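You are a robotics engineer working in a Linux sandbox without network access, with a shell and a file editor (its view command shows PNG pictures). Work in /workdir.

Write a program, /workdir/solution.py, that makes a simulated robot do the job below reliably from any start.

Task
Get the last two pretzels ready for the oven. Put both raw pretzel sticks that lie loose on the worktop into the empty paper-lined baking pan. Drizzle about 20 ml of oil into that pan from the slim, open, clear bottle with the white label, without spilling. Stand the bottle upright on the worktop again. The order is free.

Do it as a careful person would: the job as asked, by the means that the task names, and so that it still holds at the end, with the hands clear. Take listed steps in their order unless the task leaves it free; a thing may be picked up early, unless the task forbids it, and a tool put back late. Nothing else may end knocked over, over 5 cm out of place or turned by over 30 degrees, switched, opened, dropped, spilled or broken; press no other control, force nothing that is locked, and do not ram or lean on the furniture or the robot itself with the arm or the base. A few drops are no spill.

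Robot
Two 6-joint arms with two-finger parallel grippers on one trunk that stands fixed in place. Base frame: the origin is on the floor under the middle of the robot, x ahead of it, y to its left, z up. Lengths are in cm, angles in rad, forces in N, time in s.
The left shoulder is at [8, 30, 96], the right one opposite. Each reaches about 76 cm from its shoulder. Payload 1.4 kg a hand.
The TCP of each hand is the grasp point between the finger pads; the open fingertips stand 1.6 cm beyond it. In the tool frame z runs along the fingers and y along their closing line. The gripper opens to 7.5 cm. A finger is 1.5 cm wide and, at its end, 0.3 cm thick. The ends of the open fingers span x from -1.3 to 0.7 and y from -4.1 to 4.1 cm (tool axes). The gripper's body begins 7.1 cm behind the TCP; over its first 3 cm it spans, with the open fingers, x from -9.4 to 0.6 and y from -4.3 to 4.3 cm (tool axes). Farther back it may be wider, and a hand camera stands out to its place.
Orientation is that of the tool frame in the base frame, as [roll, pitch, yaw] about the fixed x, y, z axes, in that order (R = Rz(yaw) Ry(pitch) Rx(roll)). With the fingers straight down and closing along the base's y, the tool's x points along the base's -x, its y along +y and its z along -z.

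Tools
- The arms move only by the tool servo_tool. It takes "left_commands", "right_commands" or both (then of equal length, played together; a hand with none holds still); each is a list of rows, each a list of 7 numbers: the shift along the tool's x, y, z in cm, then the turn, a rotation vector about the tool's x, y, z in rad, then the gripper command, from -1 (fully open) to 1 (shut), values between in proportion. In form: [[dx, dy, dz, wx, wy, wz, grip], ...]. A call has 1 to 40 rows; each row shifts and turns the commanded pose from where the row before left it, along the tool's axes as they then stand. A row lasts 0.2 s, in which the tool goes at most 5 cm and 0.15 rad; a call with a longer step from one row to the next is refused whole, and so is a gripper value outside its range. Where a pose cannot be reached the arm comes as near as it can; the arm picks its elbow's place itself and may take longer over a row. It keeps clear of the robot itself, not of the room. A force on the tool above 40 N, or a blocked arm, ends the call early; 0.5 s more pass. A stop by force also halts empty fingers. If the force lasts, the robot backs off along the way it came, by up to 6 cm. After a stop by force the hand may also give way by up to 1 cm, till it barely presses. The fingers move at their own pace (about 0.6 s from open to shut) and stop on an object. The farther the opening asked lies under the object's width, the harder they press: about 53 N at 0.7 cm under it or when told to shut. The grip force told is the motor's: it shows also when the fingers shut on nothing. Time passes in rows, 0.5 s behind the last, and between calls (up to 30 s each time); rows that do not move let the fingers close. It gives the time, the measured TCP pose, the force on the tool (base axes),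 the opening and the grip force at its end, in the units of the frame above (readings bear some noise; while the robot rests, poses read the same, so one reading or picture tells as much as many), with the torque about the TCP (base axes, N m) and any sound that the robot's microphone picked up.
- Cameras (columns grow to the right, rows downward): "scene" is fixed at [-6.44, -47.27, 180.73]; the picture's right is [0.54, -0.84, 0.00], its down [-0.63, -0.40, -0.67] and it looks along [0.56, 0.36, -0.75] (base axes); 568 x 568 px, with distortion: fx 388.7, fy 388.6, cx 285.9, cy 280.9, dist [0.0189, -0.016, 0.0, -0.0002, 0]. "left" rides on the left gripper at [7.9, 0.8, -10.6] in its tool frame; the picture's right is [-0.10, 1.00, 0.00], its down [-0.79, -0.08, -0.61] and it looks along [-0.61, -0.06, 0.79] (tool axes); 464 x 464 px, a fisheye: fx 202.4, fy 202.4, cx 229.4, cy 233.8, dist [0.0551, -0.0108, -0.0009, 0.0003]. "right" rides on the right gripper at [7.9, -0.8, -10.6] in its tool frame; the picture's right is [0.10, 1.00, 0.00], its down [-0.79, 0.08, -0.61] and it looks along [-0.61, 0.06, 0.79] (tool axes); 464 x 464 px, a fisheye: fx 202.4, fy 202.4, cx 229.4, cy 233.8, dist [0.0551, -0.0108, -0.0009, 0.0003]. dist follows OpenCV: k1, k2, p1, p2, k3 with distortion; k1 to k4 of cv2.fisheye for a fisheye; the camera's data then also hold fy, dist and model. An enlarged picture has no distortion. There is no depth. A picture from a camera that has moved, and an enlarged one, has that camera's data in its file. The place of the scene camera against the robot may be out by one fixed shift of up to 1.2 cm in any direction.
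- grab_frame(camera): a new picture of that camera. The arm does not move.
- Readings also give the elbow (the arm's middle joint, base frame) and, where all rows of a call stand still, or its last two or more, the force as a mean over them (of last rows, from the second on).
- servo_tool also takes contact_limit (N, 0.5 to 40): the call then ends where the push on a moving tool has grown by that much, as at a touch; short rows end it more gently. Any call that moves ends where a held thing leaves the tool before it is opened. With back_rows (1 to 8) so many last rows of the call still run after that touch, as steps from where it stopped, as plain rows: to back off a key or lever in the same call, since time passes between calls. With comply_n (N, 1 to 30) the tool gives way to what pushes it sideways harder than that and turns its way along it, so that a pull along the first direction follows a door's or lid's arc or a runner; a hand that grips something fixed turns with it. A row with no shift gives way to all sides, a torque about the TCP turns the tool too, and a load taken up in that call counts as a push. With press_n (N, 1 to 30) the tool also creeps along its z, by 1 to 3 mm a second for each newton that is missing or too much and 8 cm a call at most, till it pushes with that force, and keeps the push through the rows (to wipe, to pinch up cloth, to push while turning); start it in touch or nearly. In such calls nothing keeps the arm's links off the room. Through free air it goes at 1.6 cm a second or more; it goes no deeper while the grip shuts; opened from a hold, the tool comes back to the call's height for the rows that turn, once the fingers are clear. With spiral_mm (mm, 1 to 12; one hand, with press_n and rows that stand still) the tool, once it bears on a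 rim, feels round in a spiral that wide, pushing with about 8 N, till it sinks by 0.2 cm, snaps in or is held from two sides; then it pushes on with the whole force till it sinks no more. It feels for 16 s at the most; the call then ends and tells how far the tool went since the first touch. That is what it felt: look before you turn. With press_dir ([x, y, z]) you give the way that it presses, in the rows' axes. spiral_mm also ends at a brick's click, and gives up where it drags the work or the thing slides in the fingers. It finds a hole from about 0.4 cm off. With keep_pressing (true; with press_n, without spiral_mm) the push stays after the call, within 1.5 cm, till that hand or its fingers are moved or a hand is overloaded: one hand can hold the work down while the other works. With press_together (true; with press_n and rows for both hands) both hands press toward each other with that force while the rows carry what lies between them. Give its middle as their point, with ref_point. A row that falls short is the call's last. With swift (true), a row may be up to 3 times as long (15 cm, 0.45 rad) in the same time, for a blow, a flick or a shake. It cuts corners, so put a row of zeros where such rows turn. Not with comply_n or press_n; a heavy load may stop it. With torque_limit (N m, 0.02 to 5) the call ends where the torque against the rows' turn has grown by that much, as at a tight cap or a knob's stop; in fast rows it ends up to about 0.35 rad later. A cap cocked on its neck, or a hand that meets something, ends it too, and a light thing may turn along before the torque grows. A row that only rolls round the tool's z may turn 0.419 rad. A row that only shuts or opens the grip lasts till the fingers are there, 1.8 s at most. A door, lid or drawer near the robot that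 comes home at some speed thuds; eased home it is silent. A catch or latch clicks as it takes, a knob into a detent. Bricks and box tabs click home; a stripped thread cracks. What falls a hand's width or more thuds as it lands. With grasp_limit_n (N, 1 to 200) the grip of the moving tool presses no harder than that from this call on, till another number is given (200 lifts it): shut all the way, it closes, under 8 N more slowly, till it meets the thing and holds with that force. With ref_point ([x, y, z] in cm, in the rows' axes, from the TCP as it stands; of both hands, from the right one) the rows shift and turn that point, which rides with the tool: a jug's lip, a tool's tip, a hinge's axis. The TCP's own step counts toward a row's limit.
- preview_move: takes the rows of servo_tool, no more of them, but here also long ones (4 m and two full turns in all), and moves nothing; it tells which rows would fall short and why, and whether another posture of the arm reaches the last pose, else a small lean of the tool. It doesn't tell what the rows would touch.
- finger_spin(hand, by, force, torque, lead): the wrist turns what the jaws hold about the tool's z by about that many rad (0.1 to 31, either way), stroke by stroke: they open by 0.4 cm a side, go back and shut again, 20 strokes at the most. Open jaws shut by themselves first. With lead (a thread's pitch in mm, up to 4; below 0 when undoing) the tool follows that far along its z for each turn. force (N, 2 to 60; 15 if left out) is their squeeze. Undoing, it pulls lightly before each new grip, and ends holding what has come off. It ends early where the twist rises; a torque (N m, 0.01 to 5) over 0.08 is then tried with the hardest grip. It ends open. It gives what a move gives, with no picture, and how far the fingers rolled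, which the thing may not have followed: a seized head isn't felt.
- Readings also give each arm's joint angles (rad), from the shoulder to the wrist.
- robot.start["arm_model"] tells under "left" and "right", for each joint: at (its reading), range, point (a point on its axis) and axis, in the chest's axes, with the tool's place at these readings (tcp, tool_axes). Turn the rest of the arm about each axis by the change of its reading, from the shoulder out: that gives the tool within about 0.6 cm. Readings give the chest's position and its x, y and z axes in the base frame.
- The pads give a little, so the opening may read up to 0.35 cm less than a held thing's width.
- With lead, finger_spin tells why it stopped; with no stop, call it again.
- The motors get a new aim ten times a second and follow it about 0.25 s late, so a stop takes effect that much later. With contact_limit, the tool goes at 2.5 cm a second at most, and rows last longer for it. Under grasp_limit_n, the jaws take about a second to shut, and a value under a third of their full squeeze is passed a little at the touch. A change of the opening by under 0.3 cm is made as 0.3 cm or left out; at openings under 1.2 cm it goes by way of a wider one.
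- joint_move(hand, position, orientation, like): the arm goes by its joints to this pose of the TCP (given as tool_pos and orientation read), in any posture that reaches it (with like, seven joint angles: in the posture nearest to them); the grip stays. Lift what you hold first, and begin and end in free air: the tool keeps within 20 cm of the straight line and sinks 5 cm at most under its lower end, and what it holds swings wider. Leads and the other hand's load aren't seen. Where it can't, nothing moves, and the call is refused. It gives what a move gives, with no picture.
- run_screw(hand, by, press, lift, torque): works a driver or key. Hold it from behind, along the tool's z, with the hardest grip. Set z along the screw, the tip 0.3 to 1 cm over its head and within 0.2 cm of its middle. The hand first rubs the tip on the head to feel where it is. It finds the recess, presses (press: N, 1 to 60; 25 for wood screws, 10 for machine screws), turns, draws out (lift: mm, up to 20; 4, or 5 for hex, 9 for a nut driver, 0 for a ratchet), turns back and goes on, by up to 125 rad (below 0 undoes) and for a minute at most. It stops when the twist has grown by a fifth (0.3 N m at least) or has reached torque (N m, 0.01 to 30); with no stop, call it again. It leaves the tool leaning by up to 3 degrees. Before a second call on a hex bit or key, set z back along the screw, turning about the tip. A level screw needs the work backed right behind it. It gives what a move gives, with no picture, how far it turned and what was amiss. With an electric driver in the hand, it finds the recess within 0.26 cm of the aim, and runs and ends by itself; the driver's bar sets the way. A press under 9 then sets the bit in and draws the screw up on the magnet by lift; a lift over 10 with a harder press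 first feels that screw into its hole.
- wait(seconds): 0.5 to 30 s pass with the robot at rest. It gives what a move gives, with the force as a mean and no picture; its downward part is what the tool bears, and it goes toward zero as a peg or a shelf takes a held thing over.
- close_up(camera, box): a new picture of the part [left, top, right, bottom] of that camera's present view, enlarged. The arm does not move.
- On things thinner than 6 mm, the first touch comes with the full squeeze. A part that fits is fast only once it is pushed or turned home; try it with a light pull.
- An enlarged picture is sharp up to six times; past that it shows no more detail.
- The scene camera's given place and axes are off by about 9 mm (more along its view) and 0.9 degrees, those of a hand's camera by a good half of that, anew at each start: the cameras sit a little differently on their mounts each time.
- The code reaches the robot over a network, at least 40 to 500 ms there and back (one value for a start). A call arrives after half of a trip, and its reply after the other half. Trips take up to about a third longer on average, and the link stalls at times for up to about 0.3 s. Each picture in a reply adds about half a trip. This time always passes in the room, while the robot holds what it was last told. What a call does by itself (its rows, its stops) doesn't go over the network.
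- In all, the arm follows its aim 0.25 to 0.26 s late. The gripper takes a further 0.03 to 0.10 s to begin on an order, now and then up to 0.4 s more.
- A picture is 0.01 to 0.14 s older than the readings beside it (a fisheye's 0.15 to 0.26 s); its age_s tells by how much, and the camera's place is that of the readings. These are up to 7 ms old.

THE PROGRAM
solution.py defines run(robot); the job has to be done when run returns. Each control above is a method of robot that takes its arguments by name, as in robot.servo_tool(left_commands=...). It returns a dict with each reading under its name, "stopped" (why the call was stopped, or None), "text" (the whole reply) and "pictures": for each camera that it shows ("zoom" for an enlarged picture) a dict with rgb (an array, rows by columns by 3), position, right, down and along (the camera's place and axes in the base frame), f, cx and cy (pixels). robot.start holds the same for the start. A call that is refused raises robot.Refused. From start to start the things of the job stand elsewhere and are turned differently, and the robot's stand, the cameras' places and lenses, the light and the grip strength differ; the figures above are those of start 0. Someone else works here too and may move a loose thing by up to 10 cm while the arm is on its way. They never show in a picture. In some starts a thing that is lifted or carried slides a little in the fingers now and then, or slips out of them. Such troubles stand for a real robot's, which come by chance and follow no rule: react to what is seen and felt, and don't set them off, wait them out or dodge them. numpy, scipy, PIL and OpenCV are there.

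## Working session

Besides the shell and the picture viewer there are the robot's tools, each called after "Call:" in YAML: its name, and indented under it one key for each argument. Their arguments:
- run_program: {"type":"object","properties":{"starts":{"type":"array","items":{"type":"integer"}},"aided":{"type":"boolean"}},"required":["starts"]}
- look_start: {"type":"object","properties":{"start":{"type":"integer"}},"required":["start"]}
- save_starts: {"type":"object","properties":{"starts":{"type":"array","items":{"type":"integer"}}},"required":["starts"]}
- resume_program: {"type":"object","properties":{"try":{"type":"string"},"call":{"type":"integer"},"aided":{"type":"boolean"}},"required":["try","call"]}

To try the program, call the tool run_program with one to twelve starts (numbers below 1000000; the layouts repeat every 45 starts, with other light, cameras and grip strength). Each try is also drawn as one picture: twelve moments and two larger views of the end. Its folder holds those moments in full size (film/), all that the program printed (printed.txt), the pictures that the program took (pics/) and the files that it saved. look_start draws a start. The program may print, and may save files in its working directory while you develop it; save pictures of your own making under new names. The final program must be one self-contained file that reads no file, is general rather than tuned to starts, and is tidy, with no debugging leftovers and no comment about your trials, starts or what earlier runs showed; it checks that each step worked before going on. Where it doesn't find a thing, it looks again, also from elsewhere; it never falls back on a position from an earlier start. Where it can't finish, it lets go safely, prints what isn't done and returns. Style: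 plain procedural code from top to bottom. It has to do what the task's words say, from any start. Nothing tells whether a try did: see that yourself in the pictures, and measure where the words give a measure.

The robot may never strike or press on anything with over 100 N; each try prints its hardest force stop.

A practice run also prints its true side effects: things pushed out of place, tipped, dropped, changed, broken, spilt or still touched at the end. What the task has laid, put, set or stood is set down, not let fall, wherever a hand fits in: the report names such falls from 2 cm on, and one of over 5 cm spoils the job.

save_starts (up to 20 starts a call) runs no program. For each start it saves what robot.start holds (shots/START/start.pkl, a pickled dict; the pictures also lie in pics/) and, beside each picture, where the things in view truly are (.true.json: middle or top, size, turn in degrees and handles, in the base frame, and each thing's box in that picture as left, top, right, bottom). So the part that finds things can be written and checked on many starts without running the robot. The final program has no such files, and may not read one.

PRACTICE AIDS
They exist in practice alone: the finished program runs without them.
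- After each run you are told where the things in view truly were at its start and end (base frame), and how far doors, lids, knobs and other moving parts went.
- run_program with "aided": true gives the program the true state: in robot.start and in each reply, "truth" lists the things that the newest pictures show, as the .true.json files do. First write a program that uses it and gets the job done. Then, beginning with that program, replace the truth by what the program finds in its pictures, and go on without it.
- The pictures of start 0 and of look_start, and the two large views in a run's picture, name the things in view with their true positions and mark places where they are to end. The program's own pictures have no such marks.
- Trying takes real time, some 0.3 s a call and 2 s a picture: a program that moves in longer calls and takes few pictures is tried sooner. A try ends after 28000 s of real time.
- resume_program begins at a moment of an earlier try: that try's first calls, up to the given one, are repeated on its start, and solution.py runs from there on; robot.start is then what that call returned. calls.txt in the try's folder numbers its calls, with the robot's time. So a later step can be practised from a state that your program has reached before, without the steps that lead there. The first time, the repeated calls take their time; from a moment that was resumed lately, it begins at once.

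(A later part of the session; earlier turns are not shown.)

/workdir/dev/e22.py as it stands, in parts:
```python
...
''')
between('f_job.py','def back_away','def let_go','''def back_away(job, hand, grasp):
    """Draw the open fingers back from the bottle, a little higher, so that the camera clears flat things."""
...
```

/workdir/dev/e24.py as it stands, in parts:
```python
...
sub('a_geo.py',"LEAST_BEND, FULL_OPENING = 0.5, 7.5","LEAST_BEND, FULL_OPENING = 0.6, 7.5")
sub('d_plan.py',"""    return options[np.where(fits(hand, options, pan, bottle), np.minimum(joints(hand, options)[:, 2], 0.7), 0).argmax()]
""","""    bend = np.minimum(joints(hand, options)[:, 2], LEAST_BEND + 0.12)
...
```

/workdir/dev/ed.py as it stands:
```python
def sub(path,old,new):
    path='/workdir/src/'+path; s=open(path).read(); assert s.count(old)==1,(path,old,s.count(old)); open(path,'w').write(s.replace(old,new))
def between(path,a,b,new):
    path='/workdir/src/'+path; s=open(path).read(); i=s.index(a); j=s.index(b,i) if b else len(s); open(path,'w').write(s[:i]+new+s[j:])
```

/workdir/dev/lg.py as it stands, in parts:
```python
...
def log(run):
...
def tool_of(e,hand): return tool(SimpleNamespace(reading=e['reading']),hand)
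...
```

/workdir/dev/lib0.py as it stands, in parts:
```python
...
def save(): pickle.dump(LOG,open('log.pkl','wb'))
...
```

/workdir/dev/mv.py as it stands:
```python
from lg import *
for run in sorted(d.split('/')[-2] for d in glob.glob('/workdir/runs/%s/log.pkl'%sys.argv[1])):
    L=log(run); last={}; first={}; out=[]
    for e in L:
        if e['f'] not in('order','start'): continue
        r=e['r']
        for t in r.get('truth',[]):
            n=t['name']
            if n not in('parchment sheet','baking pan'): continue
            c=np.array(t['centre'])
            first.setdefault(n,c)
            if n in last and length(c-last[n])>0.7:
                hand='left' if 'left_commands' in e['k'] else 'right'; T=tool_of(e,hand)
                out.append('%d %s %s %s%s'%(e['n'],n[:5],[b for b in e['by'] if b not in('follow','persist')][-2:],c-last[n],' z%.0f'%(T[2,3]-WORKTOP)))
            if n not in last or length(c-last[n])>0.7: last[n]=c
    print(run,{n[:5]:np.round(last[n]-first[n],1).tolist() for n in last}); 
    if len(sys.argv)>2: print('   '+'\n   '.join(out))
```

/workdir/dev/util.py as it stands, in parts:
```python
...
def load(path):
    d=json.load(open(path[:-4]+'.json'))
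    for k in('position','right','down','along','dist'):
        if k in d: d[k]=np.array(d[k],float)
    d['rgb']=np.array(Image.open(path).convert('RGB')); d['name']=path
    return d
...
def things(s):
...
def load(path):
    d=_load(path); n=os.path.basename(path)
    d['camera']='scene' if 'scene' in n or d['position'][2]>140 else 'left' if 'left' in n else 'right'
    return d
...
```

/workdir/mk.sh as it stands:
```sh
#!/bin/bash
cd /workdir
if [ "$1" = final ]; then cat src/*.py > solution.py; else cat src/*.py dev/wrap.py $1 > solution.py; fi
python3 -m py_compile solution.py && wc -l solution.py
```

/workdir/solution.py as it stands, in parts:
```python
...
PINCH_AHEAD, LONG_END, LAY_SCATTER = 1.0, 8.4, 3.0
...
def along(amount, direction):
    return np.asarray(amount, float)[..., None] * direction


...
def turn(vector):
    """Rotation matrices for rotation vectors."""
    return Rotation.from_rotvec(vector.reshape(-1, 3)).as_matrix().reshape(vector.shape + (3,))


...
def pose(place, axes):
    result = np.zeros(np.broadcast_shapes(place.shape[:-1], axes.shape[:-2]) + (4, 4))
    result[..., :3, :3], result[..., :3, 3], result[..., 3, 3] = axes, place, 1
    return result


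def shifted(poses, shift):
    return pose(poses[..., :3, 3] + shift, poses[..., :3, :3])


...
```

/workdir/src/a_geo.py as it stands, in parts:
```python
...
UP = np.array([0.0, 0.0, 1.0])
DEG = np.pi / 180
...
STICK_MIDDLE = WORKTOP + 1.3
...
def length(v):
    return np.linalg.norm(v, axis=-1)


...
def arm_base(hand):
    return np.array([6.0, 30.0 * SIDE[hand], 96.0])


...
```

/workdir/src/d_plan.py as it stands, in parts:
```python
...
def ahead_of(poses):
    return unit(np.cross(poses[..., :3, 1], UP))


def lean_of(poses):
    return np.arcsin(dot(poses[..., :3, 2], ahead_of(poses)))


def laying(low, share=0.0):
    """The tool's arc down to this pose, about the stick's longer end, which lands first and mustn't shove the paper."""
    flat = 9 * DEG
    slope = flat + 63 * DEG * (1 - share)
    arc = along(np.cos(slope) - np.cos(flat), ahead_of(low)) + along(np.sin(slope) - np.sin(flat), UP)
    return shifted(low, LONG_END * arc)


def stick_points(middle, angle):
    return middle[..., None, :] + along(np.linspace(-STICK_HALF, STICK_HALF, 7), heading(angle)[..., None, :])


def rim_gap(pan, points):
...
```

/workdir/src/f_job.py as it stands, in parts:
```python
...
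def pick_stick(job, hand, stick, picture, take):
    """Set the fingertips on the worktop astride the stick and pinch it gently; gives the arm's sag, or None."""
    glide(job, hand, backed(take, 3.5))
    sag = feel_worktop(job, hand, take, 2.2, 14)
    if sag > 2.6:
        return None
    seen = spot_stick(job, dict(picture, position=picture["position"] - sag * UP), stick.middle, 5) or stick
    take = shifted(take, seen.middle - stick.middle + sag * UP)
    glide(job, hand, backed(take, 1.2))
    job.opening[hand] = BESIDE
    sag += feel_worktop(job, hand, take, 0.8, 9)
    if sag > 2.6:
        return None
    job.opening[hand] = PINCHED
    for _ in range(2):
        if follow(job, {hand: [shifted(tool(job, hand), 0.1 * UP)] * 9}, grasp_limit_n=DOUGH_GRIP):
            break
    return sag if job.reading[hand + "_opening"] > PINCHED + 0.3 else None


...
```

View /tmp/m.png

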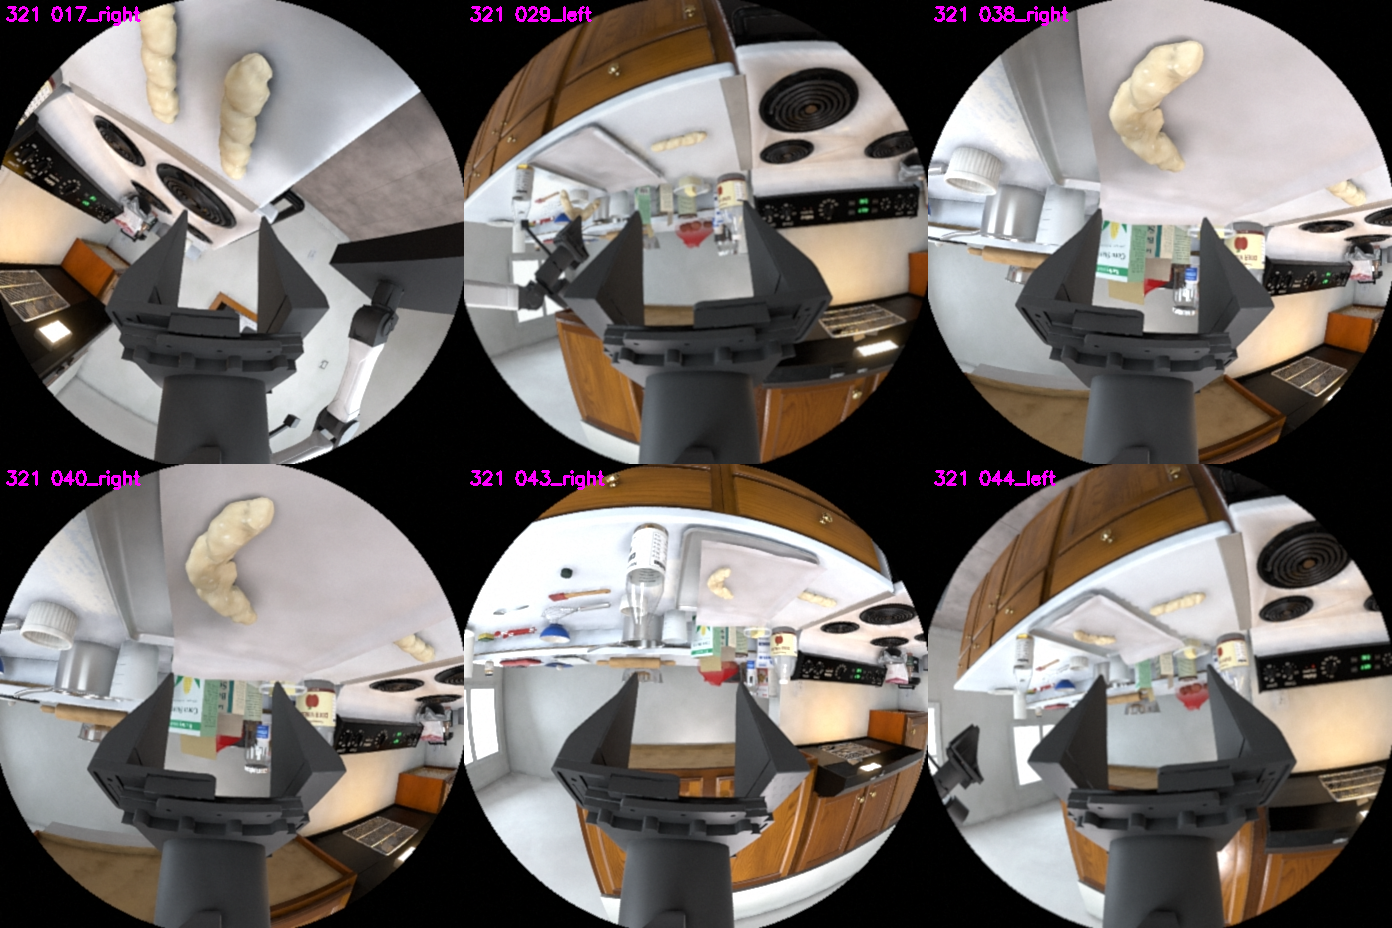

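```bash
cd /workdir/dev && python3 mv.py '03[23]*' v 2>&1 | cut -c1-150 | head -90
```

```text
032_start141 {'bakin': [0.0, 0.0, 0.0], 'parch': [0.6, 0.8, 0.1]}
   24 parch ['move_stick', 'put_down'] [0.6 0.8 0.1] z4
032_start180 {'bakin': [0.0, 0.0, 0.0], 'parch': [-2.6, 0.6, 0.4]}
   26 parch ['move_stick', 'put_down'] [-2.6  0.6  0.4] z4
032_start182 {'bakin': [0.0, 0.0, 0.0], 'parch': [0.0, 0.0, 0.0]}
   
032_start187 {'bakin': [0.0, 0.0, 0.0], 'parch': [0.8, 0.3, 0.1]}
   26 parch ['move_stick', 'put_down'] [0.8 0.3 0.1] z4
032_start190 {'bakin': [0.0, 0.0, 0.0], 'parch': [0.4, 1.3, 0.3]}
   54 parch ['move_stick', 'put_down'] [0.4 1.3 0.3] z4
032_start192 {'bakin': [0.0, 0.0, 0.0], 'parch': [-1.0, 0.0, 0.0]}
   25 parch ['put_down', 'glide'] [-2.   0.   0.1] z11
   26 parch ['move_stick', 'put_down'] [ 1.   0.  -0.1] z5
032_start199 {'bakin': [0.0, 0.0, 0.0], 'parch': [0.0, 0.0, 0.0]}
   
032_start201 {'bakin': [0.0, 0.0, 0.0], 'parch': [2.2, 1.0, 0.2]}
   26 parch ['move_stick', 'put_down'] [2.2 1.  0.2] z5
032_start204 {'bakin': [0.0, 0.0, 0.0], 'parch': [0.7, 0.5, 0.0]}
   24 parch ['move_stick', 'put_down'] [0.7 0.5 0. ] z3
032_start209 {'bakin': [0.0, 0.0, 0.0], 'parch': [0.9, 1.2, 0.2]}
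   24 parch ['move_stick', 'put_down'] [0.9 1.2 0.2] z4
032_start219 {'bakin': [0.0, 0.0, 0.0], 'parch': [1.6, 0.8, 0.1]}
   24 parch ['move_stick', 'put_down'] [1.6 0.8 0.1] z3
032_start223 {'bakin': [0.0, 0.0, 0.0], 'parch': [-0.2, -0.8, 0.1]}
   29 parch ['release_stick', 'glide'] [-0.2 -0.8  0.1] z9
033_start154 {'bakin': [0.0, 0.0, 0.0], 'parch': [0.0, 0.0, 0.0]}
   
033_start162 {'bakin': [0.0, 0.0, 0.0], 'parch': [0.9, 0.7, 0.1]}
   24 parch ['move_stick', 'put_down'] [0.9 0.7 0.1] z5
033_start199 {'bakin': [0.0, 0.0, 0.0], 'parch': [0.1, -1.6, 0.2]}
   24 parch ['move_stick', 'put_down'] [ 0.1 -1.6  0.2] z2
033_start201 {'bakin': [0.0, 0.0, 0.0], 'parch': [-1.8, 1.0, 0.1]}
   27 parch ['move_stick', 'put_down'] [-1.8  1.   0.1] z4
033_start231 {'bakin': [0.0, 0.0, 0.0], 'parch': [2.3, 1.5, 0.4]}
   24 parch ['move_stick', 'put_down'] [ 1.4 -0.2  0.1] z5
   54 parch ['move_stick', 'put_down'] [0.9 1.7 0.3] z4
033_start244 {'bakin': [0.0, 0.0, 0.0], 'parch': [0.0, -1.9, 0.1]}
   26 parch ['move_stick', 'put_down'] [-0.1 -1.1  0.1] z3
   58 parch ['move_stick', 'put_down'] [ 0.1 -0.8  0. ] z2
033_start254 {'bakin': [0.0, 0.0, 0.0], 'parch': [2.4, 4.1, 0.7]}
   27 parch ['move_stick', 'put_down'] [2.4 4.1 0.7] z4
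```

```bash
cd /workdir && for r in $(ls runs | cut -c1-3 | sort -u); do f=$(ls -d runs/${r}_*/ | head -1); echo -n "$r:$(ls -d runs/${r}_* | wc -l):$(grep -c 'def laying' $f/solution.py):$(grep -o 'LONG_END[A-Z_, ]*= [0-9., ]*' $f/solution.py | head -1 | tr -d ' ') "; done; echo; cat dev/wrap.py; cat dev/lg.py; cat dev/mv2.py
```

```text
004:1:0: 005:1:0: 006:1:0: 007:1:0: 008:4:0: 009:1:0: 010:6:0: 011:10:0: 012:12:0: 013:1:0: 014:1:0: 015:11:0: 016:12:1:LONG_END=0.8,8.4 017:12:1:LONG_END=0.8,8.4 018:12:1:LONG_END=1.0,8.4 019:1:1:LONG_END=1.0,8.4 020:1:1:LONG_END=1.0,8.4 021:1:1:LONG_END=1.0,8.4 022:12:1:LONG_END=1.0,8.4 023:1:1:LONG_END=1.0,8.4 024:1:1:LONG_END=1.0,8.4 025:1:1:LONG_END=1.0,8.4 026:1:1:LONG_END=1.0,8.4 027:1:1:LONG_END=1.0,8.4 028:1:1:LONG_END=1.0,8.4 029:1:1:LONG_END=1.0,8.4 030:12:1:LONG_END=1.0,8.4 031:12:1:LONG_END=1.0,8.4 032:12:1:LONG_END,LAY_SCATTER=1.0,8.4,3.0 033:7:1:LONG_END,LAY_SCATTER=1.0,8.4,3.0 034:12:1:LONG_END,LAY_SCATTER=1.0,8.4,3.0 


# ---- development log
import pickle as _pickle, sys as _sys, time as _time, traceback as _tb
_LOG = []
def _plain(v):
    if isinstance(v, dict): return {k: _plain(x) for k, x in v.items() if k not in ('rgb', 'robot', 'reading', 'arm_model')}
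    if isinstance(v, SimpleNamespace): return SimpleNamespace(**_plain(vars(v)))
    if isinstance(v, (list, tuple)): return [_plain(x) for x in v]
    if isinstance(v, np.ndarray): return v.copy()
    if callable(v): return None
    return v
def _trace(name):
    f = globals()[name]
    def g(*a, **k):
        callers = [x.name for x in _tb.extract_stack()[:-1] if x.name not in ('g', '<listcomp>', '<genexpr>', '<lambda>')][-4:]
        t = _time.process_time()
        r = f(*a, **k)
        _LOG.append(dict(f=name, by=callers, a=_plain(a[1:] if name == 'order' else a), k=_plain(k), r=_plain(r), cpu=_time.process_time() - t))
        return r
    globals()[name] = g
for _n in ('order look find_pan find_dough find_bottles fit_bottle mount_error oil_level plumb_line follow_label find_vertical check_pan oil_gone first_gauges survey line_up pick_stick feel_worktop carry_stick put_down '
           'move_stick take_bottle close_in track_bottle read_gauge tilt_bottle pour_portion drizzle stand_bottle sight_bottle plan_sticks plan_transfer plan_side_grasp face_bottle watch_pan settle_pan loose_sticks').split():
    if _n in globals(): _trace(_n)
_run = run
def run(robot):
    t = _time.time()
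    _LOG.append(dict(f='start', by=[], a=[], k={}, r=_plain(robot.start), cpu=0))
    try: _run(robot)
    except Exception: print(_tb.format_exc()[-700:])
    finally:
        _pickle.dump(_LOG, open('log.pkl', 'wb')); print('real %.0f s' % (_time.time() - t))
import sys; sys.path.insert(0,'/workdir/dev')
from util import *
exec(parts('a','b','c','d','e','f','g','h'))
np.set_printoptions(precision=1,suppress=True,linewidth=200)
def log(run):
    L=pickle.load(open(glob.glob(f'/workdir/runs/{run}/log.pkl')[0],'rb'))
    files=sorted(f for f in glob.glob(f'/workdir/runs/{run}/pics/*.png') if not os.path.basename(f).startswith('000'))
    i=0; reading=L[0]['r']; truth=[]; pic=None; n=0; known={}
    for e in L:
        if e['f']=='order':
            n+=1; r=e['r']
            if 'left_tool_pos' in r: reading=r
            if r.get('pictures'): pic=files[i] if i<len(files) else None; i+=1; truth=r.get('truth',[])
        e.update(reading=reading,truth=truth,file=pic,n=n,t=reading['time_s'])
        key=lambda p:(p['camera'],tuple(np.round(p['along'],5)),p['f'],p['cx'])
        if e['f']=='start': known[key(dict(e['r']['pictures']['scene'],camera='scene'))]=(f'/workdir/runs/{run}/pics/000_scene.png',e['r'].get('truth',[]))
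        if e['f']=='look': known[key(e['r'])]=(pic,truth)
        for x in e['a']:
            if isinstance(x,dict) and 'camera' in x: e['file'],e['truth']=known[key(x)]; e['pic']=x
    return L
def pic_of(e):
    p=dict(e['r'] if e['f']=='look' else e['pic']); p['rgb']=load(e['file'])['rgb']; p['name']=e['file']; return p
def tr(e,name): return [t for t in e['truth'] if t['name']==name]
def tool_of(e,hand): return tool(SimpleNamespace(reading=e['reading']),hand)
def stick_angle(t):
    k=np.array(t['corners'])[:,:2]; return bearing(np.linalg.svd(k-k.mean(0))[2][0])
def num(e): return os.path.basename(e['file'])[:-4] if e['file'] else ''
from lg import *
# jumps of loose things while no hand is near
for run in sorted(d.split('/')[-2] for d in glob.glob('/workdir/runs/%s/log.pkl'%sys.argv[1])):
    last={}
    for e in log(run):
        if e['f'] not in('order','start'): continue
        for t in e['r'].get('truth',[]):
            n=t['name']; c=np.array(t.get('centre',[0,0,0]))
            if n=='pretzel stick':
                old=last.setdefault(n,[]); 
                if len(old)>=2 and min(length(c-o) for o in old)>2 and c[2]<93.1: print(run,e['n'],n,c,e['by'][-4:-2])
                if not old or min(length(c-o) for o in old)>0.5: old.append(c)
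                continue
            if n in('oil bottle','baking pan') and n in last and length(c-last[n])>2.5 and abs(c[2]-last[n][2])<0.3 and n!='parchment sheet' and (n!='oil bottle' or c[2]<102.4): print(run,e['n'],n,last[n],c,e['by'][-4:-2])
            last[n]=c
```

```bash
cd /workdir/dev && cat > z1.py <<'E'
from lg import *
rows=[]
for d in sorted(glob.glob('/workdir/runs/*/log.pkl')):
    run=d.split('/')[-2]
    if int(run[:3])<18: continue
    try: L=log(run)
    except Exception as x: continue
    paper=None; k=0; track=[]
    for i,e in enumerate(L):
        if e['f'] in('order','start'):
            for t in e['r'].get('truth',[]):
                if t['name']=='parchment sheet': track.append((i,np.array(t['centre']),np.array(t.get('corners',np.zeros((4,3))))))
    sticks=[(i,[t for t in e['r'].get('truth',[]) if t['name']=='pretzel stick']) for i,e in enumerate(L) if e['f']=='order']
    for i,e in enumerate(L):
        if e['f']=='carry_stick': hand,take=e['a'][1],e['a'][2]; ic=i; op=e['reading'][hand+'_opening']
        if e['f']=='put_down':
            low=e['a'][2]; k+=1
            b=[t for t in track if t[0]<ic]; a=[t for t in track if t[0]>i] or [t for t in track if t[0]>ic]
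            a=[t for t in track if ic<t[0]<=i][-1:] or a
            if not b or not a: continue
            mv=a[0][1]-b[-1][1]; ah=ahead_of(low); side=np.cross(UP,ah)
            # tool y relative to side
            sg=np.sign(low[:3,1]@side)
            ct,cl=np.arcsin(take[2,1])/DEG,np.arcsin(low[2,1])/DEG
            st=[s for j,s in sticks if j<=i+4 and j>i-6 and s]
            near=min((t for s in st for t in s),key=lambda t:length(np.array(t['centre'])-low[:3,3]),default=None)
            off=np.array(near['centre'])-low[:3,3] if near else np.full(3,np.nan)
            which=0 if near is None else 1
            rows.append((int(run[:3]),int(run.split('start')[-1]),k,hand=='left',ct,cl,lean_of(take)/DEG,lean_of(low)/DEG,mv@ah,mv@side,off@ah,off@side,sg,op,take[0,3],take[1,3]))
R=np.array(rows,float); np.save('/tmp/R.npy',R); print(len(R))
for r in R[np.argsort(-np.hypot(R[:,8],R[:,9]))][:32]: print('%03d %4d L%2d k%d %s ct%4.0f cl%4.0f lt%4.0f ll%4.0f paper %5.1f %5.1f stick %5.1f %5.1f sg%d op%.1f'%(r[0],r[1],r[1]%45,r[2],'rl'[int(r[3])],*r[4:14]))
E
python3 z1.py
```

```text
135
030  108 L18 k1 r ct -12 cl  -5 lt  42 ll  39 paper  -5.0  -0.3 stick  -4.5  -0.4 sg1 op1.0
033  254 L29 k1 r ct -33 cl  -2 lt  36 ll  34 paper   3.5   3.3 stick   0.7  -0.4 sg1 op1.4
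022   67 L22 k1 l ct   0 cl   7 lt  18 ll  18 paper   2.4  -2.7 stick  -0.2  -0.4 sg1 op1.8
018   89 L44 k2 l ct   3 cl  26 lt -12 ll -13 paper  -1.2  -3.1 stick  -2.5   1.0 sg1 op1.3
031  164 L29 k1 r ct -33 cl  -3 lt  36 ll  39 paper   1.7   2.6 stick   0.4  -0.7 sg1 op1.2
022   89 L44 k2 l ct   0 cl  14 lt  12 ll  13 paper   1.8  -2.3 stick  -3.4   0.8 sg1 op1.7
030   91 L 1 k2 l ct   0 cl   9 lt  12 ll  11 paper   2.2  -1.6 stick  -3.1   1.5 sg1 op1.8
030  120 L30 k1 r ct -27 cl  -2 lt  48 ll  39 paper  -2.7  -0.0 stick  -3.6  -0.2 sg1 op1.5
032  180 L 0 k1 r ct -15 cl  -3 lt  36 ll  34 paper  -2.6   0.6 stick  -2.2   0.1 sg1 op1.3
018   89 L44 k1 l ct   3 cl  15 lt  36 ll  42 paper  -2.1   1.2 stick  -3.3   2.5 sg1 op0.9
022   91 L 1 k2 l ct   0 cl   9 lt  12 ll  11 paper   1.5  -1.6 stick  -2.9   1.1 sg1 op1.7
032  201 L21 k1 r ct  -3 cl   3 lt  48 ll  39 paper   1.9   1.1 stick  -1.5  -2.1 sg1 op1.2
018   83 L38 k1 l ct   0 cl   8 lt  12 ll  11 paper   1.6  -1.4 stick  -0.1  -0.4 sg1 op1.7
018   78 L33 k1 l ct   0 cl -10 lt  36 ll  38 paper   1.7   1.2 stick  -0.8   0.2 sg1 op1.6
033  201 L21 k1 r ct  -3 cl  -2 lt  48 ll  39 paper  -1.4   1.5 stick  -2.4  -0.5 sg1 op1.2
030   97 L 7 k1 r ct  -9 cl  -4 lt  42 ll  39 paper  -2.0   0.3 stick  -2.6   0.0 sg1 op1.6
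031   97 L 7 k1 r ct  -9 cl   4 lt  42 ll  39 paper  -1.4   1.4 stick  -1.5   0.1 sg1 op1.6
031  174 L39 k2 r ct -15 cl  -2 lt  48 ll  39 paper   1.3   1.4 stick  -0.3  -0.5 sg1 op1.4
018   88 L43 k1 r ct -12 cl  -2 lt  42 ll  39 paper  -1.7   0.9 stick  -1.9   0.7 sg1 op1.3
031  108 L18 k1 r ct -12 cl  -2 lt  42 ll  39 paper  -1.9   0.4 stick  -2.7  -0.3 sg1 op1.6
033  231 L 6 k2 r ct -30 cl   5 lt  36 ll  34 paper   0.9   1.7 stick   0.9  -0.1 sg1 op1.5
031  149 L14 k1 r ct  -9 cl   2 lt  42 ll  39 paper  -1.5   1.0 stick  -1.4   0.7 sg1 op1.6
032  219 L39 k1 r ct -12 cl  -2 lt  42 ll  39 paper   1.8   0.3 stick   0.2   0.2 sg1 op1.6
022   73 L28 k2 l ct  -3 cl -13 lt  -6 ll  -5 paper  -1.8  -0.0 stick  -3.5   0.0 sg1 op1.6
032  190 L10 k2 r ct -21 cl   6 lt  36 ll  34 paper   0.7   1.6 stick  -0.5  -0.1 sg1 op1.3
033  199 L19 k1 l ct   0 cl -18 lt  -6 ll  -7 paper  -1.6   0.7 stick  -1.8  -0.7 sg1 op1.8
022   78 L33 k1 l ct   0 cl -10 lt  36 ll  38 paper  -1.0  -1.3 stick  -1.0   0.3 sg1 op1.2
030   89 L44 k1 l ct   3 cl  10 lt  36 ll  38 paper   0.8  -1.5 stick  -1.5   2.0 sg1 op1.4
022   97 L 7 k1 r ct  -9 cl   4 lt  42 ll  39 paper  -1.5   0.7 stick  -2.7   0.5 sg1 op1.6
031  142 L 7 k1 r ct -12 cl  -5 lt  42 ll  39 paper  -1.2   1.1 stick  -1.2  -0.4 sg1 op1.2
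018   82 L37 k1 l ct   6 cl  17 lt  42 ll  41 paper  -1.2  -0.9 stick  -3.7   1.2 sg1 op1.4
032  209 L29 k1 r ct -27 cl  -3 lt  36 ll  34 paper   1.1   1.0 stick  -0.1  -1.8 sg1 op1.4
```

```bash
cd /workdir/dev && cat > z2.py <<'E'
import numpy as np, cv2
np.set_printoptions(precision=3,suppress=True)
R=np.load('/tmp/R.npy'); R=R[R[:,13]>1.0]
for name,sel in (('all',R[:,0]>0),('k1',R[:,2]==1),('k2',R[:,2]==2)):
    r=R[sel]; X=np.column_stack([np.ones(len(r)),r[:,4],r[:,5],r[:,7]-r[:,6],r[:,7]])
    for c,n in ((8,'along'),(9,'side')):
        w=np.linalg.lstsq(X,r[:,c],rcond=None)[0]; print(name,len(r),n,w,'sd %.2f -> %.2f'%(r[:,c].std(),(r[:,c]-X@w).std()))
for r in R[np.argsort(R[:,4])][:22]: print('%03d %4d L%2d k%d %s ct%4.0f cl%4.0f lt%4.0f ll%4.0f paper %5.1f %5.1f stick %5.1f %5.1f sg%d op%.1f'%(r[0],r[1],r[1]%45,r[2],'rl'[int(r[3])],*r[4:14]))
print()
for r in R[np.argsort(-abs(R[:,5]))][:22]: print('%03d %4d L%2d k%d %s ct%4.0f cl%4.0f lt%4.0f ll%4.0f paper %5.1f %5.1f stick %5.1f %5.1f sg%d op%.1f'%(r[0],r[1],r[1]%45,r[2],'rl'[int(r[3])],*r[4:14]))
E
python3 z2.py
```

```text
all 129 along [ 0.323 -0.012  0.004  0.057 -0.007] sd 1.00 -> 0.97
all 129 side [-0.762 -0.022 -0.011  0.009  0.022] sd 0.83 -> 0.68
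k1 61 along [ 0.543 -0.025  0.011  0.132 -0.014] sd 1.26 -> 1.17
k1 61 side [-0.667 -0.033 -0.015 -0.009  0.018] sd 0.97 -> 0.74
k2 66 along [ 0.002  0.001  0.002 -0.004  0.002] sd 0.67 -> 0.66
k2 66 side [-0.823 -0.011 -0.007  0.007  0.023] sd 0.69 -> 0.58
033  254 L29 k1 r ct -33 cl  -2 lt  36 ll  34 paper   3.5   3.3 stick   0.7  -0.4 sg1 op1.4
031  135 L 0 k1 r ct -33 cl   1 lt  36 ll  34 paper  -0.1   0.3 stick  -1.6  -0.2 sg1 op1.2
031  164 L29 k1 r ct -33 cl  -3 lt  36 ll  39 paper   1.7   2.6 stick   0.4  -0.7 sg1 op1.2
032  180 L 0 k2 r ct -33 cl  -3 lt  36 ll  34 paper   0.4   0.1 stick  -1.7  -0.3 sg1 op1.2
031  162 L27 k1 r ct -30 cl  -2 lt  36 ll  34 paper   1.2   0.8 stick  -0.0  -0.6 sg1 op1.1
032  219 L39 k2 r ct -30 cl  -9 lt  36 ll  33 paper   0.0   0.0 stick  -0.3  -0.4 sg1 op1.0
033  162 L27 k1 r ct -30 cl  -3 lt  36 ll  34 paper   1.1   0.4 stick   0.1  -0.9 sg1 op1.1
031  108 L18 k2 r ct -30 cl  -0 lt  42 ll  39 paper   0.0   0.0 stick  -1.7   0.2 sg1 op1.4
033  231 L 6 k2 r ct -30 cl   5 lt  36 ll  34 paper   0.9   1.7 stick   0.9  -0.1 sg1 op1.5
031  142 L 7 k2 r ct -27 cl  -4 lt  48 ll  39 paper  -0.0  -0.1 stick  -0.7  -0.5 sg1 op1.3
031  140 L 5 k2 r ct -27 cl  -3 lt  48 ll  39 paper   0.0   0.0 stick  -1.3  -0.8 sg1 op1.3
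022   97 L 7 k2 r ct -27 cl  -4 lt  48 ll  39 paper  -0.7   0.2 stick  -3.1   0.5 sg1 op1.3
031  153 L18 k2 r ct -27 cl  -3 lt  42 ll  39 paper   0.2  -0.0 stick  -1.5  -0.5 sg1 op1.4
030  120 L30 k1 r ct -27 cl  -2 lt  48 ll  39 paper  -2.7  -0.0 stick  -3.6  -0.2 sg1 op1.5
022   93 L 3 k1 r ct -27 cl   0 lt  36 ll  34 paper   1.2   0.2 stick  -0.3   0.3 sg1 op1.5
031  165 L30 k1 r ct -27 cl  -1 lt  48 ll  39 paper   0.4   0.5 stick  -1.5   0.4 sg1 op1.5
032  187 L 7 k2 r ct -27 cl  -3 lt  48 ll  39 paper   0.5  -0.1 stick  -1.1  -0.3 sg1 op1.4
032  209 L29 k1 r ct -27 cl  -3 lt  36 ll  34 paper   1.1   1.0 stick  -0.1  -1.8 sg1 op1.4
032  141 L 6 k1 r ct -27 cl  -3 lt  36 ll  34 paper   0.9   0.6 stick   0.8  -1.9 sg1 op1.4
030  104 L14 k1 r ct -24 cl  -2 lt  48 ll  39 paper   0.3   0.1 stick  -0.9  -0.3 sg1 op1.3
030   97 L 7 k2 r ct -24 cl  -5 lt  48 ll  39 paper   0.2   0.1 stick  -4.0   1.6 sg1 op1.6
030  108 L18 k2 r ct -24 cl   4 lt  48 ll  39 paper  -0.1   0.1 stick  -4.0   2.6 sg1 op1.1

018   84 L39 k2 l ct   0 cl  38 lt  42 ll  42 paper  -0.7   0.0 stick  -1.6   1.5 sg1 op1.6
018   81 L36 k2 l ct   0 cl  36 lt  42 ll  43 paper  -0.1   0.0 stick   0.4  -0.2 sg1 op1.7
033  231 L 6 k1 l ct  18 cl -31 lt  36 ll  33 paper   1.4  -0.2 stick  -0.3  -0.6 sg1 op1.4
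032  141 L 6 k2 l ct  15 cl -30 lt  36 ll  33 paper   0.4  -0.0 stick   0.0  -0.2 sg1 op1.4
022   81 L36 k2 l ct   0 cl  29 lt  42 ll  41 paper  -1.0   0.3 stick   0.4  -2.5 sg1 op1.5
032  223 L43 k1 l ct   6 cl  29 lt  36 ll  35 paper   0.8  -0.2 stick  -0.5   2.4 sg1 op1.5
018   89 L44 k2 l ct   3 cl  26 lt -12 ll -13 paper  -1.2  -3.1 stick  -2.5   1.0 sg1 op1.3
031  141 L 6 k1 l ct   0 cl  25 lt  36 ll  38 paper   1.0   0.6 stick  -0.6   4.4 sg1 op1.8
032  199 L19 k2 l ct   0 cl  24 lt  24 ll  24 paper   0.0   0.0 stick   0.1   1.8 sg1 op1.7
018   81 L36 k1 l ct   0 cl  24 lt  36 ll  38 paper   0.9   0.2 stick   0.3  -0.6 sg1 op1.9
032  209 L29 k2 l ct  12 cl -22 lt  42 ll  39 paper   0.2  -0.1 stick   0.6   3.9 sg1 op1.2
031  164 L29 k2 l ct  12 cl -22 lt  42 ll  39 paper   0.0   0.8 stick  -2.4   2.3 sg1 op1.4
018  109 L19 k2 l ct   0 cl  22 lt  30 ll  33 paper   0.0   0.0 stick  -0.1   1.0 sg1 op1.5
033  254 L29 k2 l ct  15 cl -21 lt  42 ll  40 paper   0.0  -0.1 stick  -0.8   1.7 sg1 op1.4
032  192 L12 k2 l ct   6 cl  19 lt  30 ll  28 paper   0.0   0.0 stick  -2.0   2.0 sg1 op1.7
032  190 L10 k1 l ct   6 cl -19 lt  36 ll  35 paper  -0.2  -0.3 stick  -1.3  -0.6 sg1 op1.3
018   79 L34 k2 l ct   0 cl  19 lt  42 ll  41 paper   0.0   0.0 stick  -0.1   0.7 sg1 op1.7
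033  244 L19 k2 l ct   0 cl -18 lt  -6 ll  -7 paper  -0.8   0.2 stick  -2.0  -1.0 sg1 op2.0
033  201 L21 k2 l ct   3 cl  18 lt  42 ll  41 paper   0.5   0.2 stick  -0.0   2.6 sg1 op1.5
033  199 L19 k1 l ct   0 cl -18 lt  -6 ll  -7 paper  -1.6   0.7 stick  -1.8  -0.7 sg1 op1.8
018   82 L37 k1 l ct   6 cl  17 lt  42 ll  41 paper  -1.2  -0.9 stick  -3.7   1.2 sg1 op1.4
022   94 L 4 k1 l ct   6 cl  16 lt  12 ll  10 paper  -0.3  -0.3 stick  -1.8   0.6 sg1 op1.7
```

```bash
cd /workdir/dev && cat > z3.py <<'E'
from lg import *
rows=[]
for d in sorted(glob.glob('/workdir/runs/*/log.pkl')):
    run=d.split('/')[-2]
    if int(run[:3])<18: continue
    try: L=log(run)
    except Exception as x: continue
    k=0; track=[]
    for i,e in enumerate(L):
        if e['f'] in('order','start'):
            for t in e['r'].get('truth',[]):
                if t['name']=='parchment sheet': track.append((i,np.array(t['centre'])))
    st0=things(int(run.split('start')[-1])%45)['sticks']
    for i,e in enumerate(L):
        if e['f']=='pick_stick':
            hand=e['a'][1]; T=tool_of(e,hand); ah=ahead_of(T)
            j=int(np.argmin([length(np.array(t['centre'])-T[:3,3]) for t in st0])); c=np.array(st0[j]['centre'])
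            p=T[:3,3]+T[:3,2]*(STICK_MIDDLE+ (e['r'] or 0)-T[2,3])/T[2,2]
            g=(p-c)@ah; sag=e['r']; seen=e['a'][2]; take=e['a'][4]; dist=length((T[:3,3]-arm_base(hand))[:2])
        if e['f']=='carry_stick': ic=i; op=e['reading'][hand+'_opening']
        if e['f']=='put_down':
            low=e['a'][2]; k+=1
            b=[t for t in track if t[0]<ic]; a=[t for t in track if ic<t[0]<=i][-1:]
            if not b or not a: continue
            mv=a[0][1]-b[-1][1]; ah=ahead_of(low); side=np.cross(UP,ah)
            st=[e2['r'].get('truth',[]) for e2 in L[i-6:i+5] if e2['f']=='order']
            near=min((t for s in st for t in s if t['name']=='pretzel stick'),key=lambda t:length(np.array(t['centre'])-low[:3,3]),default=None)
            off=np.array(near['centre'])-low[:3,3] if near else np.full(3,np.nan)
            rows.append((int(run[:3]),int(run.split('start')[-1]),k,hand=='left',j,g,sag,dist,lean_of(take)/DEG,np.arcsin(take[2,1])/DEG,mv@ah,mv@side,off@ah,op))
R=np.array(rows,float); np.save('/tmp/R2.npy',R)
r=R[(R[:,2]==1)]
for r in r[np.argsort(r[:,12])]: print('%03d %4d L%2d k%d %s s%d g%5.1f sag%4.1f d%3.0f l%4.0f c%4.0f paper %5.1f %5.1f off %5.1f op%.1f'%(r[0],r[1],r[1]%45,r[2],'rl'[int(r[3])],*r[4:]))
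E
python3 z3.py
```

```text
022   89 L44 k1 l s1 g  1.6 sag 0.5 d 45 l  36 c   3 paper   0.0   0.0 off -19.7 op0.8
030   91 L 1 k1 l s1 g  1.4 sag 0.5 d 44 l  36 c   0 paper   0.0   0.0 off -18.2 op0.9
030  108 L18 k1 r s0 g  5.1 sag 0.8 d 58 l  42 c -12 paper  -5.0  -0.3 off  -4.5 op1.0
018   82 L37 k1 l s1 g  3.4 sag 0.4 d 54 l  42 c   6 paper  -1.2  -0.9 off  -3.7 op1.4
030  120 L30 k1 r s1 g  3.9 sag 0.9 d 64 l  48 c -27 paper  -2.7  -0.0 off  -3.6 op1.5
018   89 L44 k1 l s1 g  1.6 sag 0.5 d 45 l  36 c   3 paper  -2.1   1.2 off  -3.3 op0.9
031  108 L18 k1 r s0 g  3.4 sag 0.8 d 58 l  42 c -12 paper  -1.9   0.4 off  -2.7 op1.6
022   97 L 7 k1 r s0 g  2.9 sag 0.3 d 58 l  42 c  -9 paper  -1.5   0.7 off  -2.7 op1.6
030   97 L 7 k1 r s0 g  2.9 sag 0.3 d 58 l  42 c  -9 paper  -2.0   0.3 off  -2.6 op1.6
033  201 L21 k1 r s0 g  2.7 sag 0.4 d 58 l  48 c  -3 paper  -1.4   1.5 off  -2.4 op1.2
032  180 L 0 k1 r s0 g  2.6 sag 0.6 d 57 l  36 c -15 paper  -2.6   0.6 off  -2.2 op1.3
030  132 L42 k1 r s0 g  2.6 sag 0.0 d 52 l  36 c  -3 paper  -1.1   0.9 off  -2.1 op1.6
032  192 L12 k1 r s0 g  2.4 sag 1.1 d 64 l  48 c -24 paper  -1.0   0.3 off  -2.0 op1.3
018   88 L43 k1 r s0 g  1.7 sag 0.1 d 57 l  42 c -12 paper  -1.7   0.9 off  -1.9 op1.3
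033  199 L19 k1 l s1 g  0.4 sag-0.3 d 39 l  -6 c   0 paper  -1.6   0.7 off  -1.8 op1.8
022   94 L 4 k1 l s1 g  1.2 sag 0.0 d 44 l  12 c   6 paper  -0.3  -0.3 off  -1.8 op1.7
022   91 L 1 k1 l s1 g  1.4 sag 0.5 d 44 l  36 c   0 paper   1.0  -0.7 off  -1.7 op1.3
031  140 L 5 k1 r s0 g  2.2 sag 0.5 d 57 l  42 c -12 paper  -1.3   0.3 off  -1.7 op1.3
031  153 L18 k1 r s0 g  2.3 sag 0.8 d 57 l  42 c -12 paper  -1.3   0.1 off  -1.7 op1.3
031  135 L 0 k1 r s1 g  2.5 sag 1.0 d 64 l  36 c -33 paper  -0.1   0.3 off  -1.6 op1.2
032  201 L21 k1 r s0 g  2.6 sag 0.4 d 58 l  48 c  -3 paper   1.9   1.1 off  -1.5 op1.2
031   97 L 7 k1 r s0 g  2.0 sag 0.3 d 57 l  42 c  -9 paper  -1.4   1.4 off  -1.5 op1.6
030   89 L44 k1 l s1 g  1.6 sag 0.5 d 45 l  36 c   3 paper   0.8  -1.5 off  -1.5 op1.4
031  165 L30 k1 r s1 g  2.2 sag 0.9 d 64 l  48 c -27 paper   0.4   0.5 off  -1.5 op1.5
031  149 L14 k1 r s0 g  1.8 sag 0.5 d 57 l  42 c  -9 paper  -1.5   1.0 off  -1.4 op1.6
030   67 L22 k1 l s0 g  1.0 sag 0.1 d 34 l  18 c   0 paper   1.0  -1.1 off  -1.4 op1.5
032  190 L10 k1 l s1 g  1.4 sag 0.3 d 51 l  36 c   6 paper  -0.2  -0.3 off  -1.3 op1.3
031  142 L 7 k1 r s0 g  1.4 sag 0.3 d 57 l  42 c -12 paper  -1.2   1.1 off  -1.2 op1.2
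022   78 L33 k1 l s0 g  1.0 sag-0.1 d 40 l  36 c   0 paper  -1.0  -1.3 off  -1.0 op1.2
030  104 L14 k1 r s1 g  1.7 sag 0.3 d 63 l  48 c -24 paper   0.3   0.1 off  -0.9 op1.3
018   78 L33 k1 l s0 g  0.9 sag-0.1 d 40 l  36 c   0 paper   1.7   1.2 off  -0.8 op1.6
030   87 L42 k1 r s0 g -0.3 sag 0.2 d 51 l   0 c   9 paper  -0.1  -0.2 off  -0.8 op1.8
031  141 L 6 k1 l s0 g  0.8 sag 0.4 d 46 l  36 c   0 paper   1.0   0.6 off  -0.6 op1.8
032  204 L24 k1 r s0 g  0.7 sag-0.3 d 57 l  36 c -12 paper   0.8   0.2 off  -0.6 op1.4
032  223 L43 k1 l s1 g  0.9 sag 0.3 d 52 l  36 c   6 paper   0.8  -0.2 off  -0.5 op1.5
022   93 L 3 k1 r s1 g  1.6 sag 0.6 d 61 l  36 c -27 paper   1.2   0.2 off  -0.4 op1.5
033  154 L19 k1 l s1 g  0.7 sag-0.2 d 39 l  12 c   0 paper   0.2  -0.0 off  -0.4 op1.5
022   92 L 2 k1 l s0 g  0.2 sag-0.0 d 34 l   6 c   0 paper   0.6  -0.9 off  -0.4 op1.8
033  231 L 6 k1 l s1 g  1.1 sag 0.5 d 56 l  36 c  18 paper   1.4  -0.2 off  -0.3 op1.4
032  187 L 7 k1 r s0 g  1.0 sag 0.2 d 57 l  42 c -15 paper   0.7   0.3 off  -0.3 op1.6
018   84 L39 k1 r s1 g  1.1 sag-0.3 d 65 l  36 c -33 paper  -0.9  -0.0 off  -0.3 op0.9
018   79 L34 k1 l s0 g  0.6 sag-0.1 d 39 l  30 c   0 paper  -0.4   0.1 off  -0.3 op1.6
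031  174 L39 k1 r s1 g  1.0 sag-0.3 d 65 l  36 c -36 paper   0.3   1.1 off  -0.2 op0.9
022   67 L22 k1 l s0 g  0.8 sag 0.1 d 34 l  18 c   0 paper   2.4  -2.7 off  -0.2 op1.8
018   83 L38 k1 l s0 g  0.2 sag-0.1 d 34 l  12 c   0 paper   1.6  -1.4 off  -0.1 op1.7
032  209 L29 k1 r s0 g  1.1 sag-0.1 d 64 l  36 c -27 paper   1.1   1.0 off  -0.1 op1.4
030   98 L 8 k1 r s0 g -0.3 sag 0.3 d 44 l   0 c   3 paper   0.6  -1.0 off  -0.1 op1.8
022   99 L 9 k1 l s0 g  0.2 sag-0.0 d 39 l  36 c   0 paper  -0.4  -0.1 off  -0.1 op1.7
031  162 L27 k1 r s1 g  1.1 sag 0.0 d 63 l  36 c -30 paper   1.2   0.8 off  -0.0 op1.1
033  244 L19 k1 l s0 g  0.5 sag-0.1 d 29 l   6 c   0 paper   0.8  -0.8 off  -0.0 op1.8
018  109 L19 k1 l s1 g  0.6 sag-0.2 d 39 l  12 c   0 paper   0.2  -0.8 off  -0.0 op1.5
022   98 L 8 k1 r s0 g -0.3 sag 0.2 d 44 l   0 c   3 paper   0.8  -1.1 off   0.0 op1.7
032  199 L19 k1 l s1 g  0.6 sag-0.2 d 39 l  12 c   0 paper   0.2  -0.5 off   0.1 op1.7
033  162 L27 k1 r s1 g  1.1 sag 0.0 d 63 l  36 c -30 paper   1.1   0.4 off   0.1 op1.1
030  154 L19 k1 l s0 g  0.3 sag-0.1 d 29 l   6 c   0 paper   0.5  -0.8 off   0.2 op1.7
032  182 L 2 k1 l s1 g  0.7 sag-0.2 d 43 l  36 c   3 paper   0.5  -0.3 off   0.2 op1.6
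032  219 L39 k1 r s0 g  0.6 sag-0.2 d 60 l  42 c -12 paper   1.8   0.3 off   0.2 op1.6
018   81 L36 k1 l s0 g  0.1 sag-0.5 d 39 l  36 c   0 paper   0.9   0.2 off   0.3 op1.9
022   73 L28 k1 l s0 g -0.2 sag 0.0 d 34 l   6 c   0 paper   1.0  -0.8 off   0.4 op1.7
031  164 L29 k1 r s0 g  0.9 sag-0.1 d 63 l  36 c -33 paper   1.7   2.6 off   0.4 op1.2
022   81 L36 k1 l s0 g  0.2 sag-0.4 d 39 l  30 c   0 paper   0.8  -0.7 off   0.4 op1.6
030   77 L32 k1 r s0 g -0.4 sag-0.4 d 56 l  36 c  -6 paper   1.1   0.1 off   0.5 op1.6
018   85 L40 k1 l s0 g -0.0 sag-0.1 d 34 l   6 c   0 paper   0.8  -0.9 off   0.6 op1.8
033  254 L29 k1 r s0 g  0.3 sag-0.0 d 63 l  36 c -33 paper   3.5   3.3 off   0.6 op1.4
018   86 L41 k1 l s0 g -0.2 sag-0.1 d 33 l  12 c   0 paper   0.6  -0.7 off   0.7 op1.7
032  141 L 6 k1 r s0 g -0.3 sag-0.5 d 63 l  36 c -27 paper   0.9   0.6 off   0.8 op1.4
018   80 L35 k1 l s0 g -0.0 sag-0.2 d 33 l  12 c   0 paper   0.3  -0.6 off   1.1 op1.7
```

```bash
cd /workdir/dev && cat > z4.py <<'E'
import numpy as np
np.set_printoptions(precision=2,suppress=True)
R=np.load('/tmp/R2.npy'); R=R[(R[:,13]>1.0)&(R[:,0]>=30)]
for name,r in (('all',R),('k1',R[R[:,2]==1]),('lean>30',R[R[:,8]>30]),('lean<30',R[R[:,8]<=30])):
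    s=np.sin(np.radians(r[:,8])); X=np.column_stack([np.ones(len(r)),r[:,6],s]) if 'lean' in name else np.column_stack([np.ones(len(r)),r[:,6]*s,s,r[:,6]])
    for c,n in ((5,'g'),(12,'off'),(10,'along')):
        w=np.linalg.lstsq(X,r[:,c],rcond=None)[0]; print(name,len(r),n,w,'mean %.2f sd %.2f -> %.2f'%(r[:,c].mean(),r[:,c].std(),(r[:,c]-X@w).std()))
E
python3 z4.py; sed -n 110,231p ../src/a_geo.py | grep -n "def " ; grep -n "def fits" -A32 ../src/*.py | cut -d- -f3- | cut -c1-140
```

```text
all 83 g [ 0.35  3.4   1.19 -0.33] mean 1.42 sd 1.09 -> 0.64
all 83 off [-0.94 -0.74  0.46 -1.34] mean -1.07 sd 1.12 -> 0.85
all 83 along [ 0.2  -5.5   0.31  2.47] mean 0.10 sd 1.03 -> 0.90
k1 40 g [ 0.14  4.05  1.45 -0.93] mean 1.36 sd 1.04 -> 0.55
k1 40 off [-0.51 -4.45  0.16  0.91] mean -0.93 sd 1.04 -> 0.68
k1 40 along [ 0.11 -5.97  0.91  1.92] mean 0.07 sd 1.35 -> 1.11
lean>30 67 g [-1.1   1.82  3.47] mean 1.61 sd 1.12 -> 0.68
lean>30 67 off [ 2.41 -1.52 -4.82] mean -1.09 sd 1.12 -> 0.78
lean>30 67 along [ 1.87 -1.02 -2.38] mean 0.07 sd 1.08 -> 0.96
lean<30 16 g [0.34 0.35 2.  ] mean 0.65 sd 0.52 -> 0.37
lean<30 16 off [-1.23 -2.57  1.71] mean -1.00 sd 1.13 -> 0.88
lean<30 16 along [0.01 1.15 1.37] mean 0.24 sd 0.78 -> 0.64
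3:def in_pan_axes(pan, points):
9:def arm_base(hand):
13:def within_reach(points, spare=0):
17:def joints(hand, poses):
36:def kept_bent(hand, poses):
43:def skeleton(hand, angles):
48:    def link(slope):
62:def body_balls(hand, poses):
71:def post_gap(points, foot, height):
76:def fits(hand, poses, pan=None, bottle=None, slack=0.1):
93:def eased(count):
97:def timed(curve, step=4.0, twist=0.12):
105:def straight(a, b, step=4.0):
110:def swung(hand, a, b):
118:def lookout(hand, azimuth):
../src/a_geo.py:185:def fits(hand, poses, pan=None, bottle=None, slack=0.1):
    """Whether the arm reaches each pose, clear of the worktop, itself, the pan and the bottle."""
    angles = joints(hand, poses)
    good = ((angles > JOINT_LOW + slack) & (angles < JOINT_HIGH - slack)).all(-1)
    balls, radii = body_balls(hand, poses)
    ground = WORKTOP + 1.0
    if pan is not None:
        over = (np.abs(in_pan_axes(pan, balls)) < PAPER_HALF + radii[:, None] + 2).all(-1)
        ground = np.where(over, PAPER_EDGE + 1.8, ground)
    good &= (balls[..., 2] - radii > ground).all(-1)
    good &= (post_gap(balls[..., :11, :], arm_base(hand), 6) - radii[:11] > 6).all(-1)
    if bottle is not None:
        good &= (post_gap(balls, bottle, BOTTLE_HEIGHT - 3) - radii > BOTTLE_RADIUS + 3).all(-1)
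        good &= post_gap(poses[..., :3, 3], bottle, BOTTLE_HEIGHT - 3) > BOTTLE_RADIUS + 5
    return good


def eased(count):
    return (1 - np.cos(np.pi * np.arange(1, count + 1) / count)) / 2


def timed(curve, step=4.0, twist=0.12):
    """One pose a row along curve(0..1), starting and ending softly."""
    coarse = curve(np.linspace(0, 1, 21))
    pace = max(max(length(b[:3, 3] - a[:3, 3]) / step, length(turn_between(a, b)) / twist)
               for a, b in zip(coarse, coarse[1:]))
    return curve(eased(max(1, int(np.ceil(32 * pace)))))


def straight(a, b, step=4.0):
    shift, twist = b[:3, 3] - a[:3, 3], turn_between(a, b)
    return timed(lambda s: pose(a[:3, 3] + along(s, shift), a[:3, :3] @ turn(along(s, twist))), step)
```

```bash
cd /workdir && cp -r src /workdir/dev/src_v034 && cp solution.py dev/solution_v034.py && cd dev && python3 - <<'E'
from ed import *
between('d_plan.py','def laying(','def stick_points','''def laying(low, share=0.0):
    """The tool's arc down to this pose, about the stick's longer end, which lands first and mustn't shove the paper.

    The tool starts tipped back, so that the shorter end lands late and flat and doesn't jam.
    """
    flat, rest = 9 * DEG, 63 * DEG * (1 - share)
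    arc = along(np.cos(flat + rest) - np.cos(flat), ahead_of(low)) + along(np.sin(flat + rest) - np.sin(flat), UP)
    tipped = turn(along(0.4 * rest, np.cross(ahead_of(low), UP)))
    return pose(low[..., :3, 3] + LONG_END * arc, tipped @ low[..., :3, :3])


''')
sub('f_job.py','''    take = shifted(take, seen.middle - stick.middle + sag * UP)
''','''    # A sagging hand also looks down more steeply than it reads, which makes the stick seem farther ahead.
    overshoot = 2.4 * np.clip(sag, -0.5, 1) * np.sin(lean_of(take)) * ahead_of(take)
    take = shifted(take, seen.middle - stick.middle + sag * UP - overshoot)
''')
E
(python3 k13.py 0 > /tmp/a.txt 2>&1 &) ; python3 k13.py 1 > /tmp/b.txt 2>&1; sleep 8; cat /tmp/a.txt /tmp/b.txt | cut -c1-170
```

```text
0  | r l36>34 c-12>-3 e0.83 sw21,25 g30 | r l36>34 c-27>-3 e0.85 sw21,25 g12 right d58
6  | r l36>39 c-27>-2 e0.81 sw21,25 g30 | l l42>40 c12>-20 e0.81 sw24,25 g8 right d39
10  | r l36>34 c-18>-1 e0.82 sw21,25 g30 | l l30>25 c6>24 e0.92 sw24,25 g9 right d52
14  | r l42>39 c-9>1 e0.83 sw21,25 g30 | r l42>39 c-24>-2 e0.85 sw21,25 g9 right d60
18  | r l36>34 c-12>-3 e0.83 sw21,25 g30 | r l36>34 c-27>-0 e0.85 sw21,25 g9 right d44
30  | r l42>39 c-9>-2 e0.83 sw21,25 g30 | r l36>34 c-27>-3 e0.85 sw21,25 g11 right d46
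42  | r l36>33 c-3>-7 e0.88 sw24,25 g30 | r l36>34 c-18>-1 e0.86 sw21,25 g9 right d54
5  | r l36>34 c-12>-3 e0.83 sw21,25 g30 | r l36>34 c-27>-0 e0.85 sw21,25 g9 right d52
7  | r l42>39 c-9>3 e0.83 sw21,25 g30 | r l48>39 c-21>-4 e0.85 sw21,25 g9 right d52
19  | l l6>6 c0>7 e1.84 sw21,27 g30 | l l12>11 c0>16 e1.39 sw21,27 g9 right d73
27  | r l36>34 c-12>-3 e0.83 sw21,25 g30 | r l36>34 c-27>-0 e0.85 sw21,25 g9 right d62
29  | r l36>39 c-27>-2 e0.81 sw21,25 g30 | l l42>40 c12>-20 e0.81 sw24,25 g8 right d44
39  | r l48>39 c-12>-1 e0.82 sw21,25 g30 | r l36>33 c-33>-7 e0.80 sw21,25 g9 right d48
```

```bash
cd /workdir && ./mk.sh dev/nopour.py && cat dev/nopour.py
```

```text
1653 solution.py

def drizzle(job, hold): job.poured = 20
```

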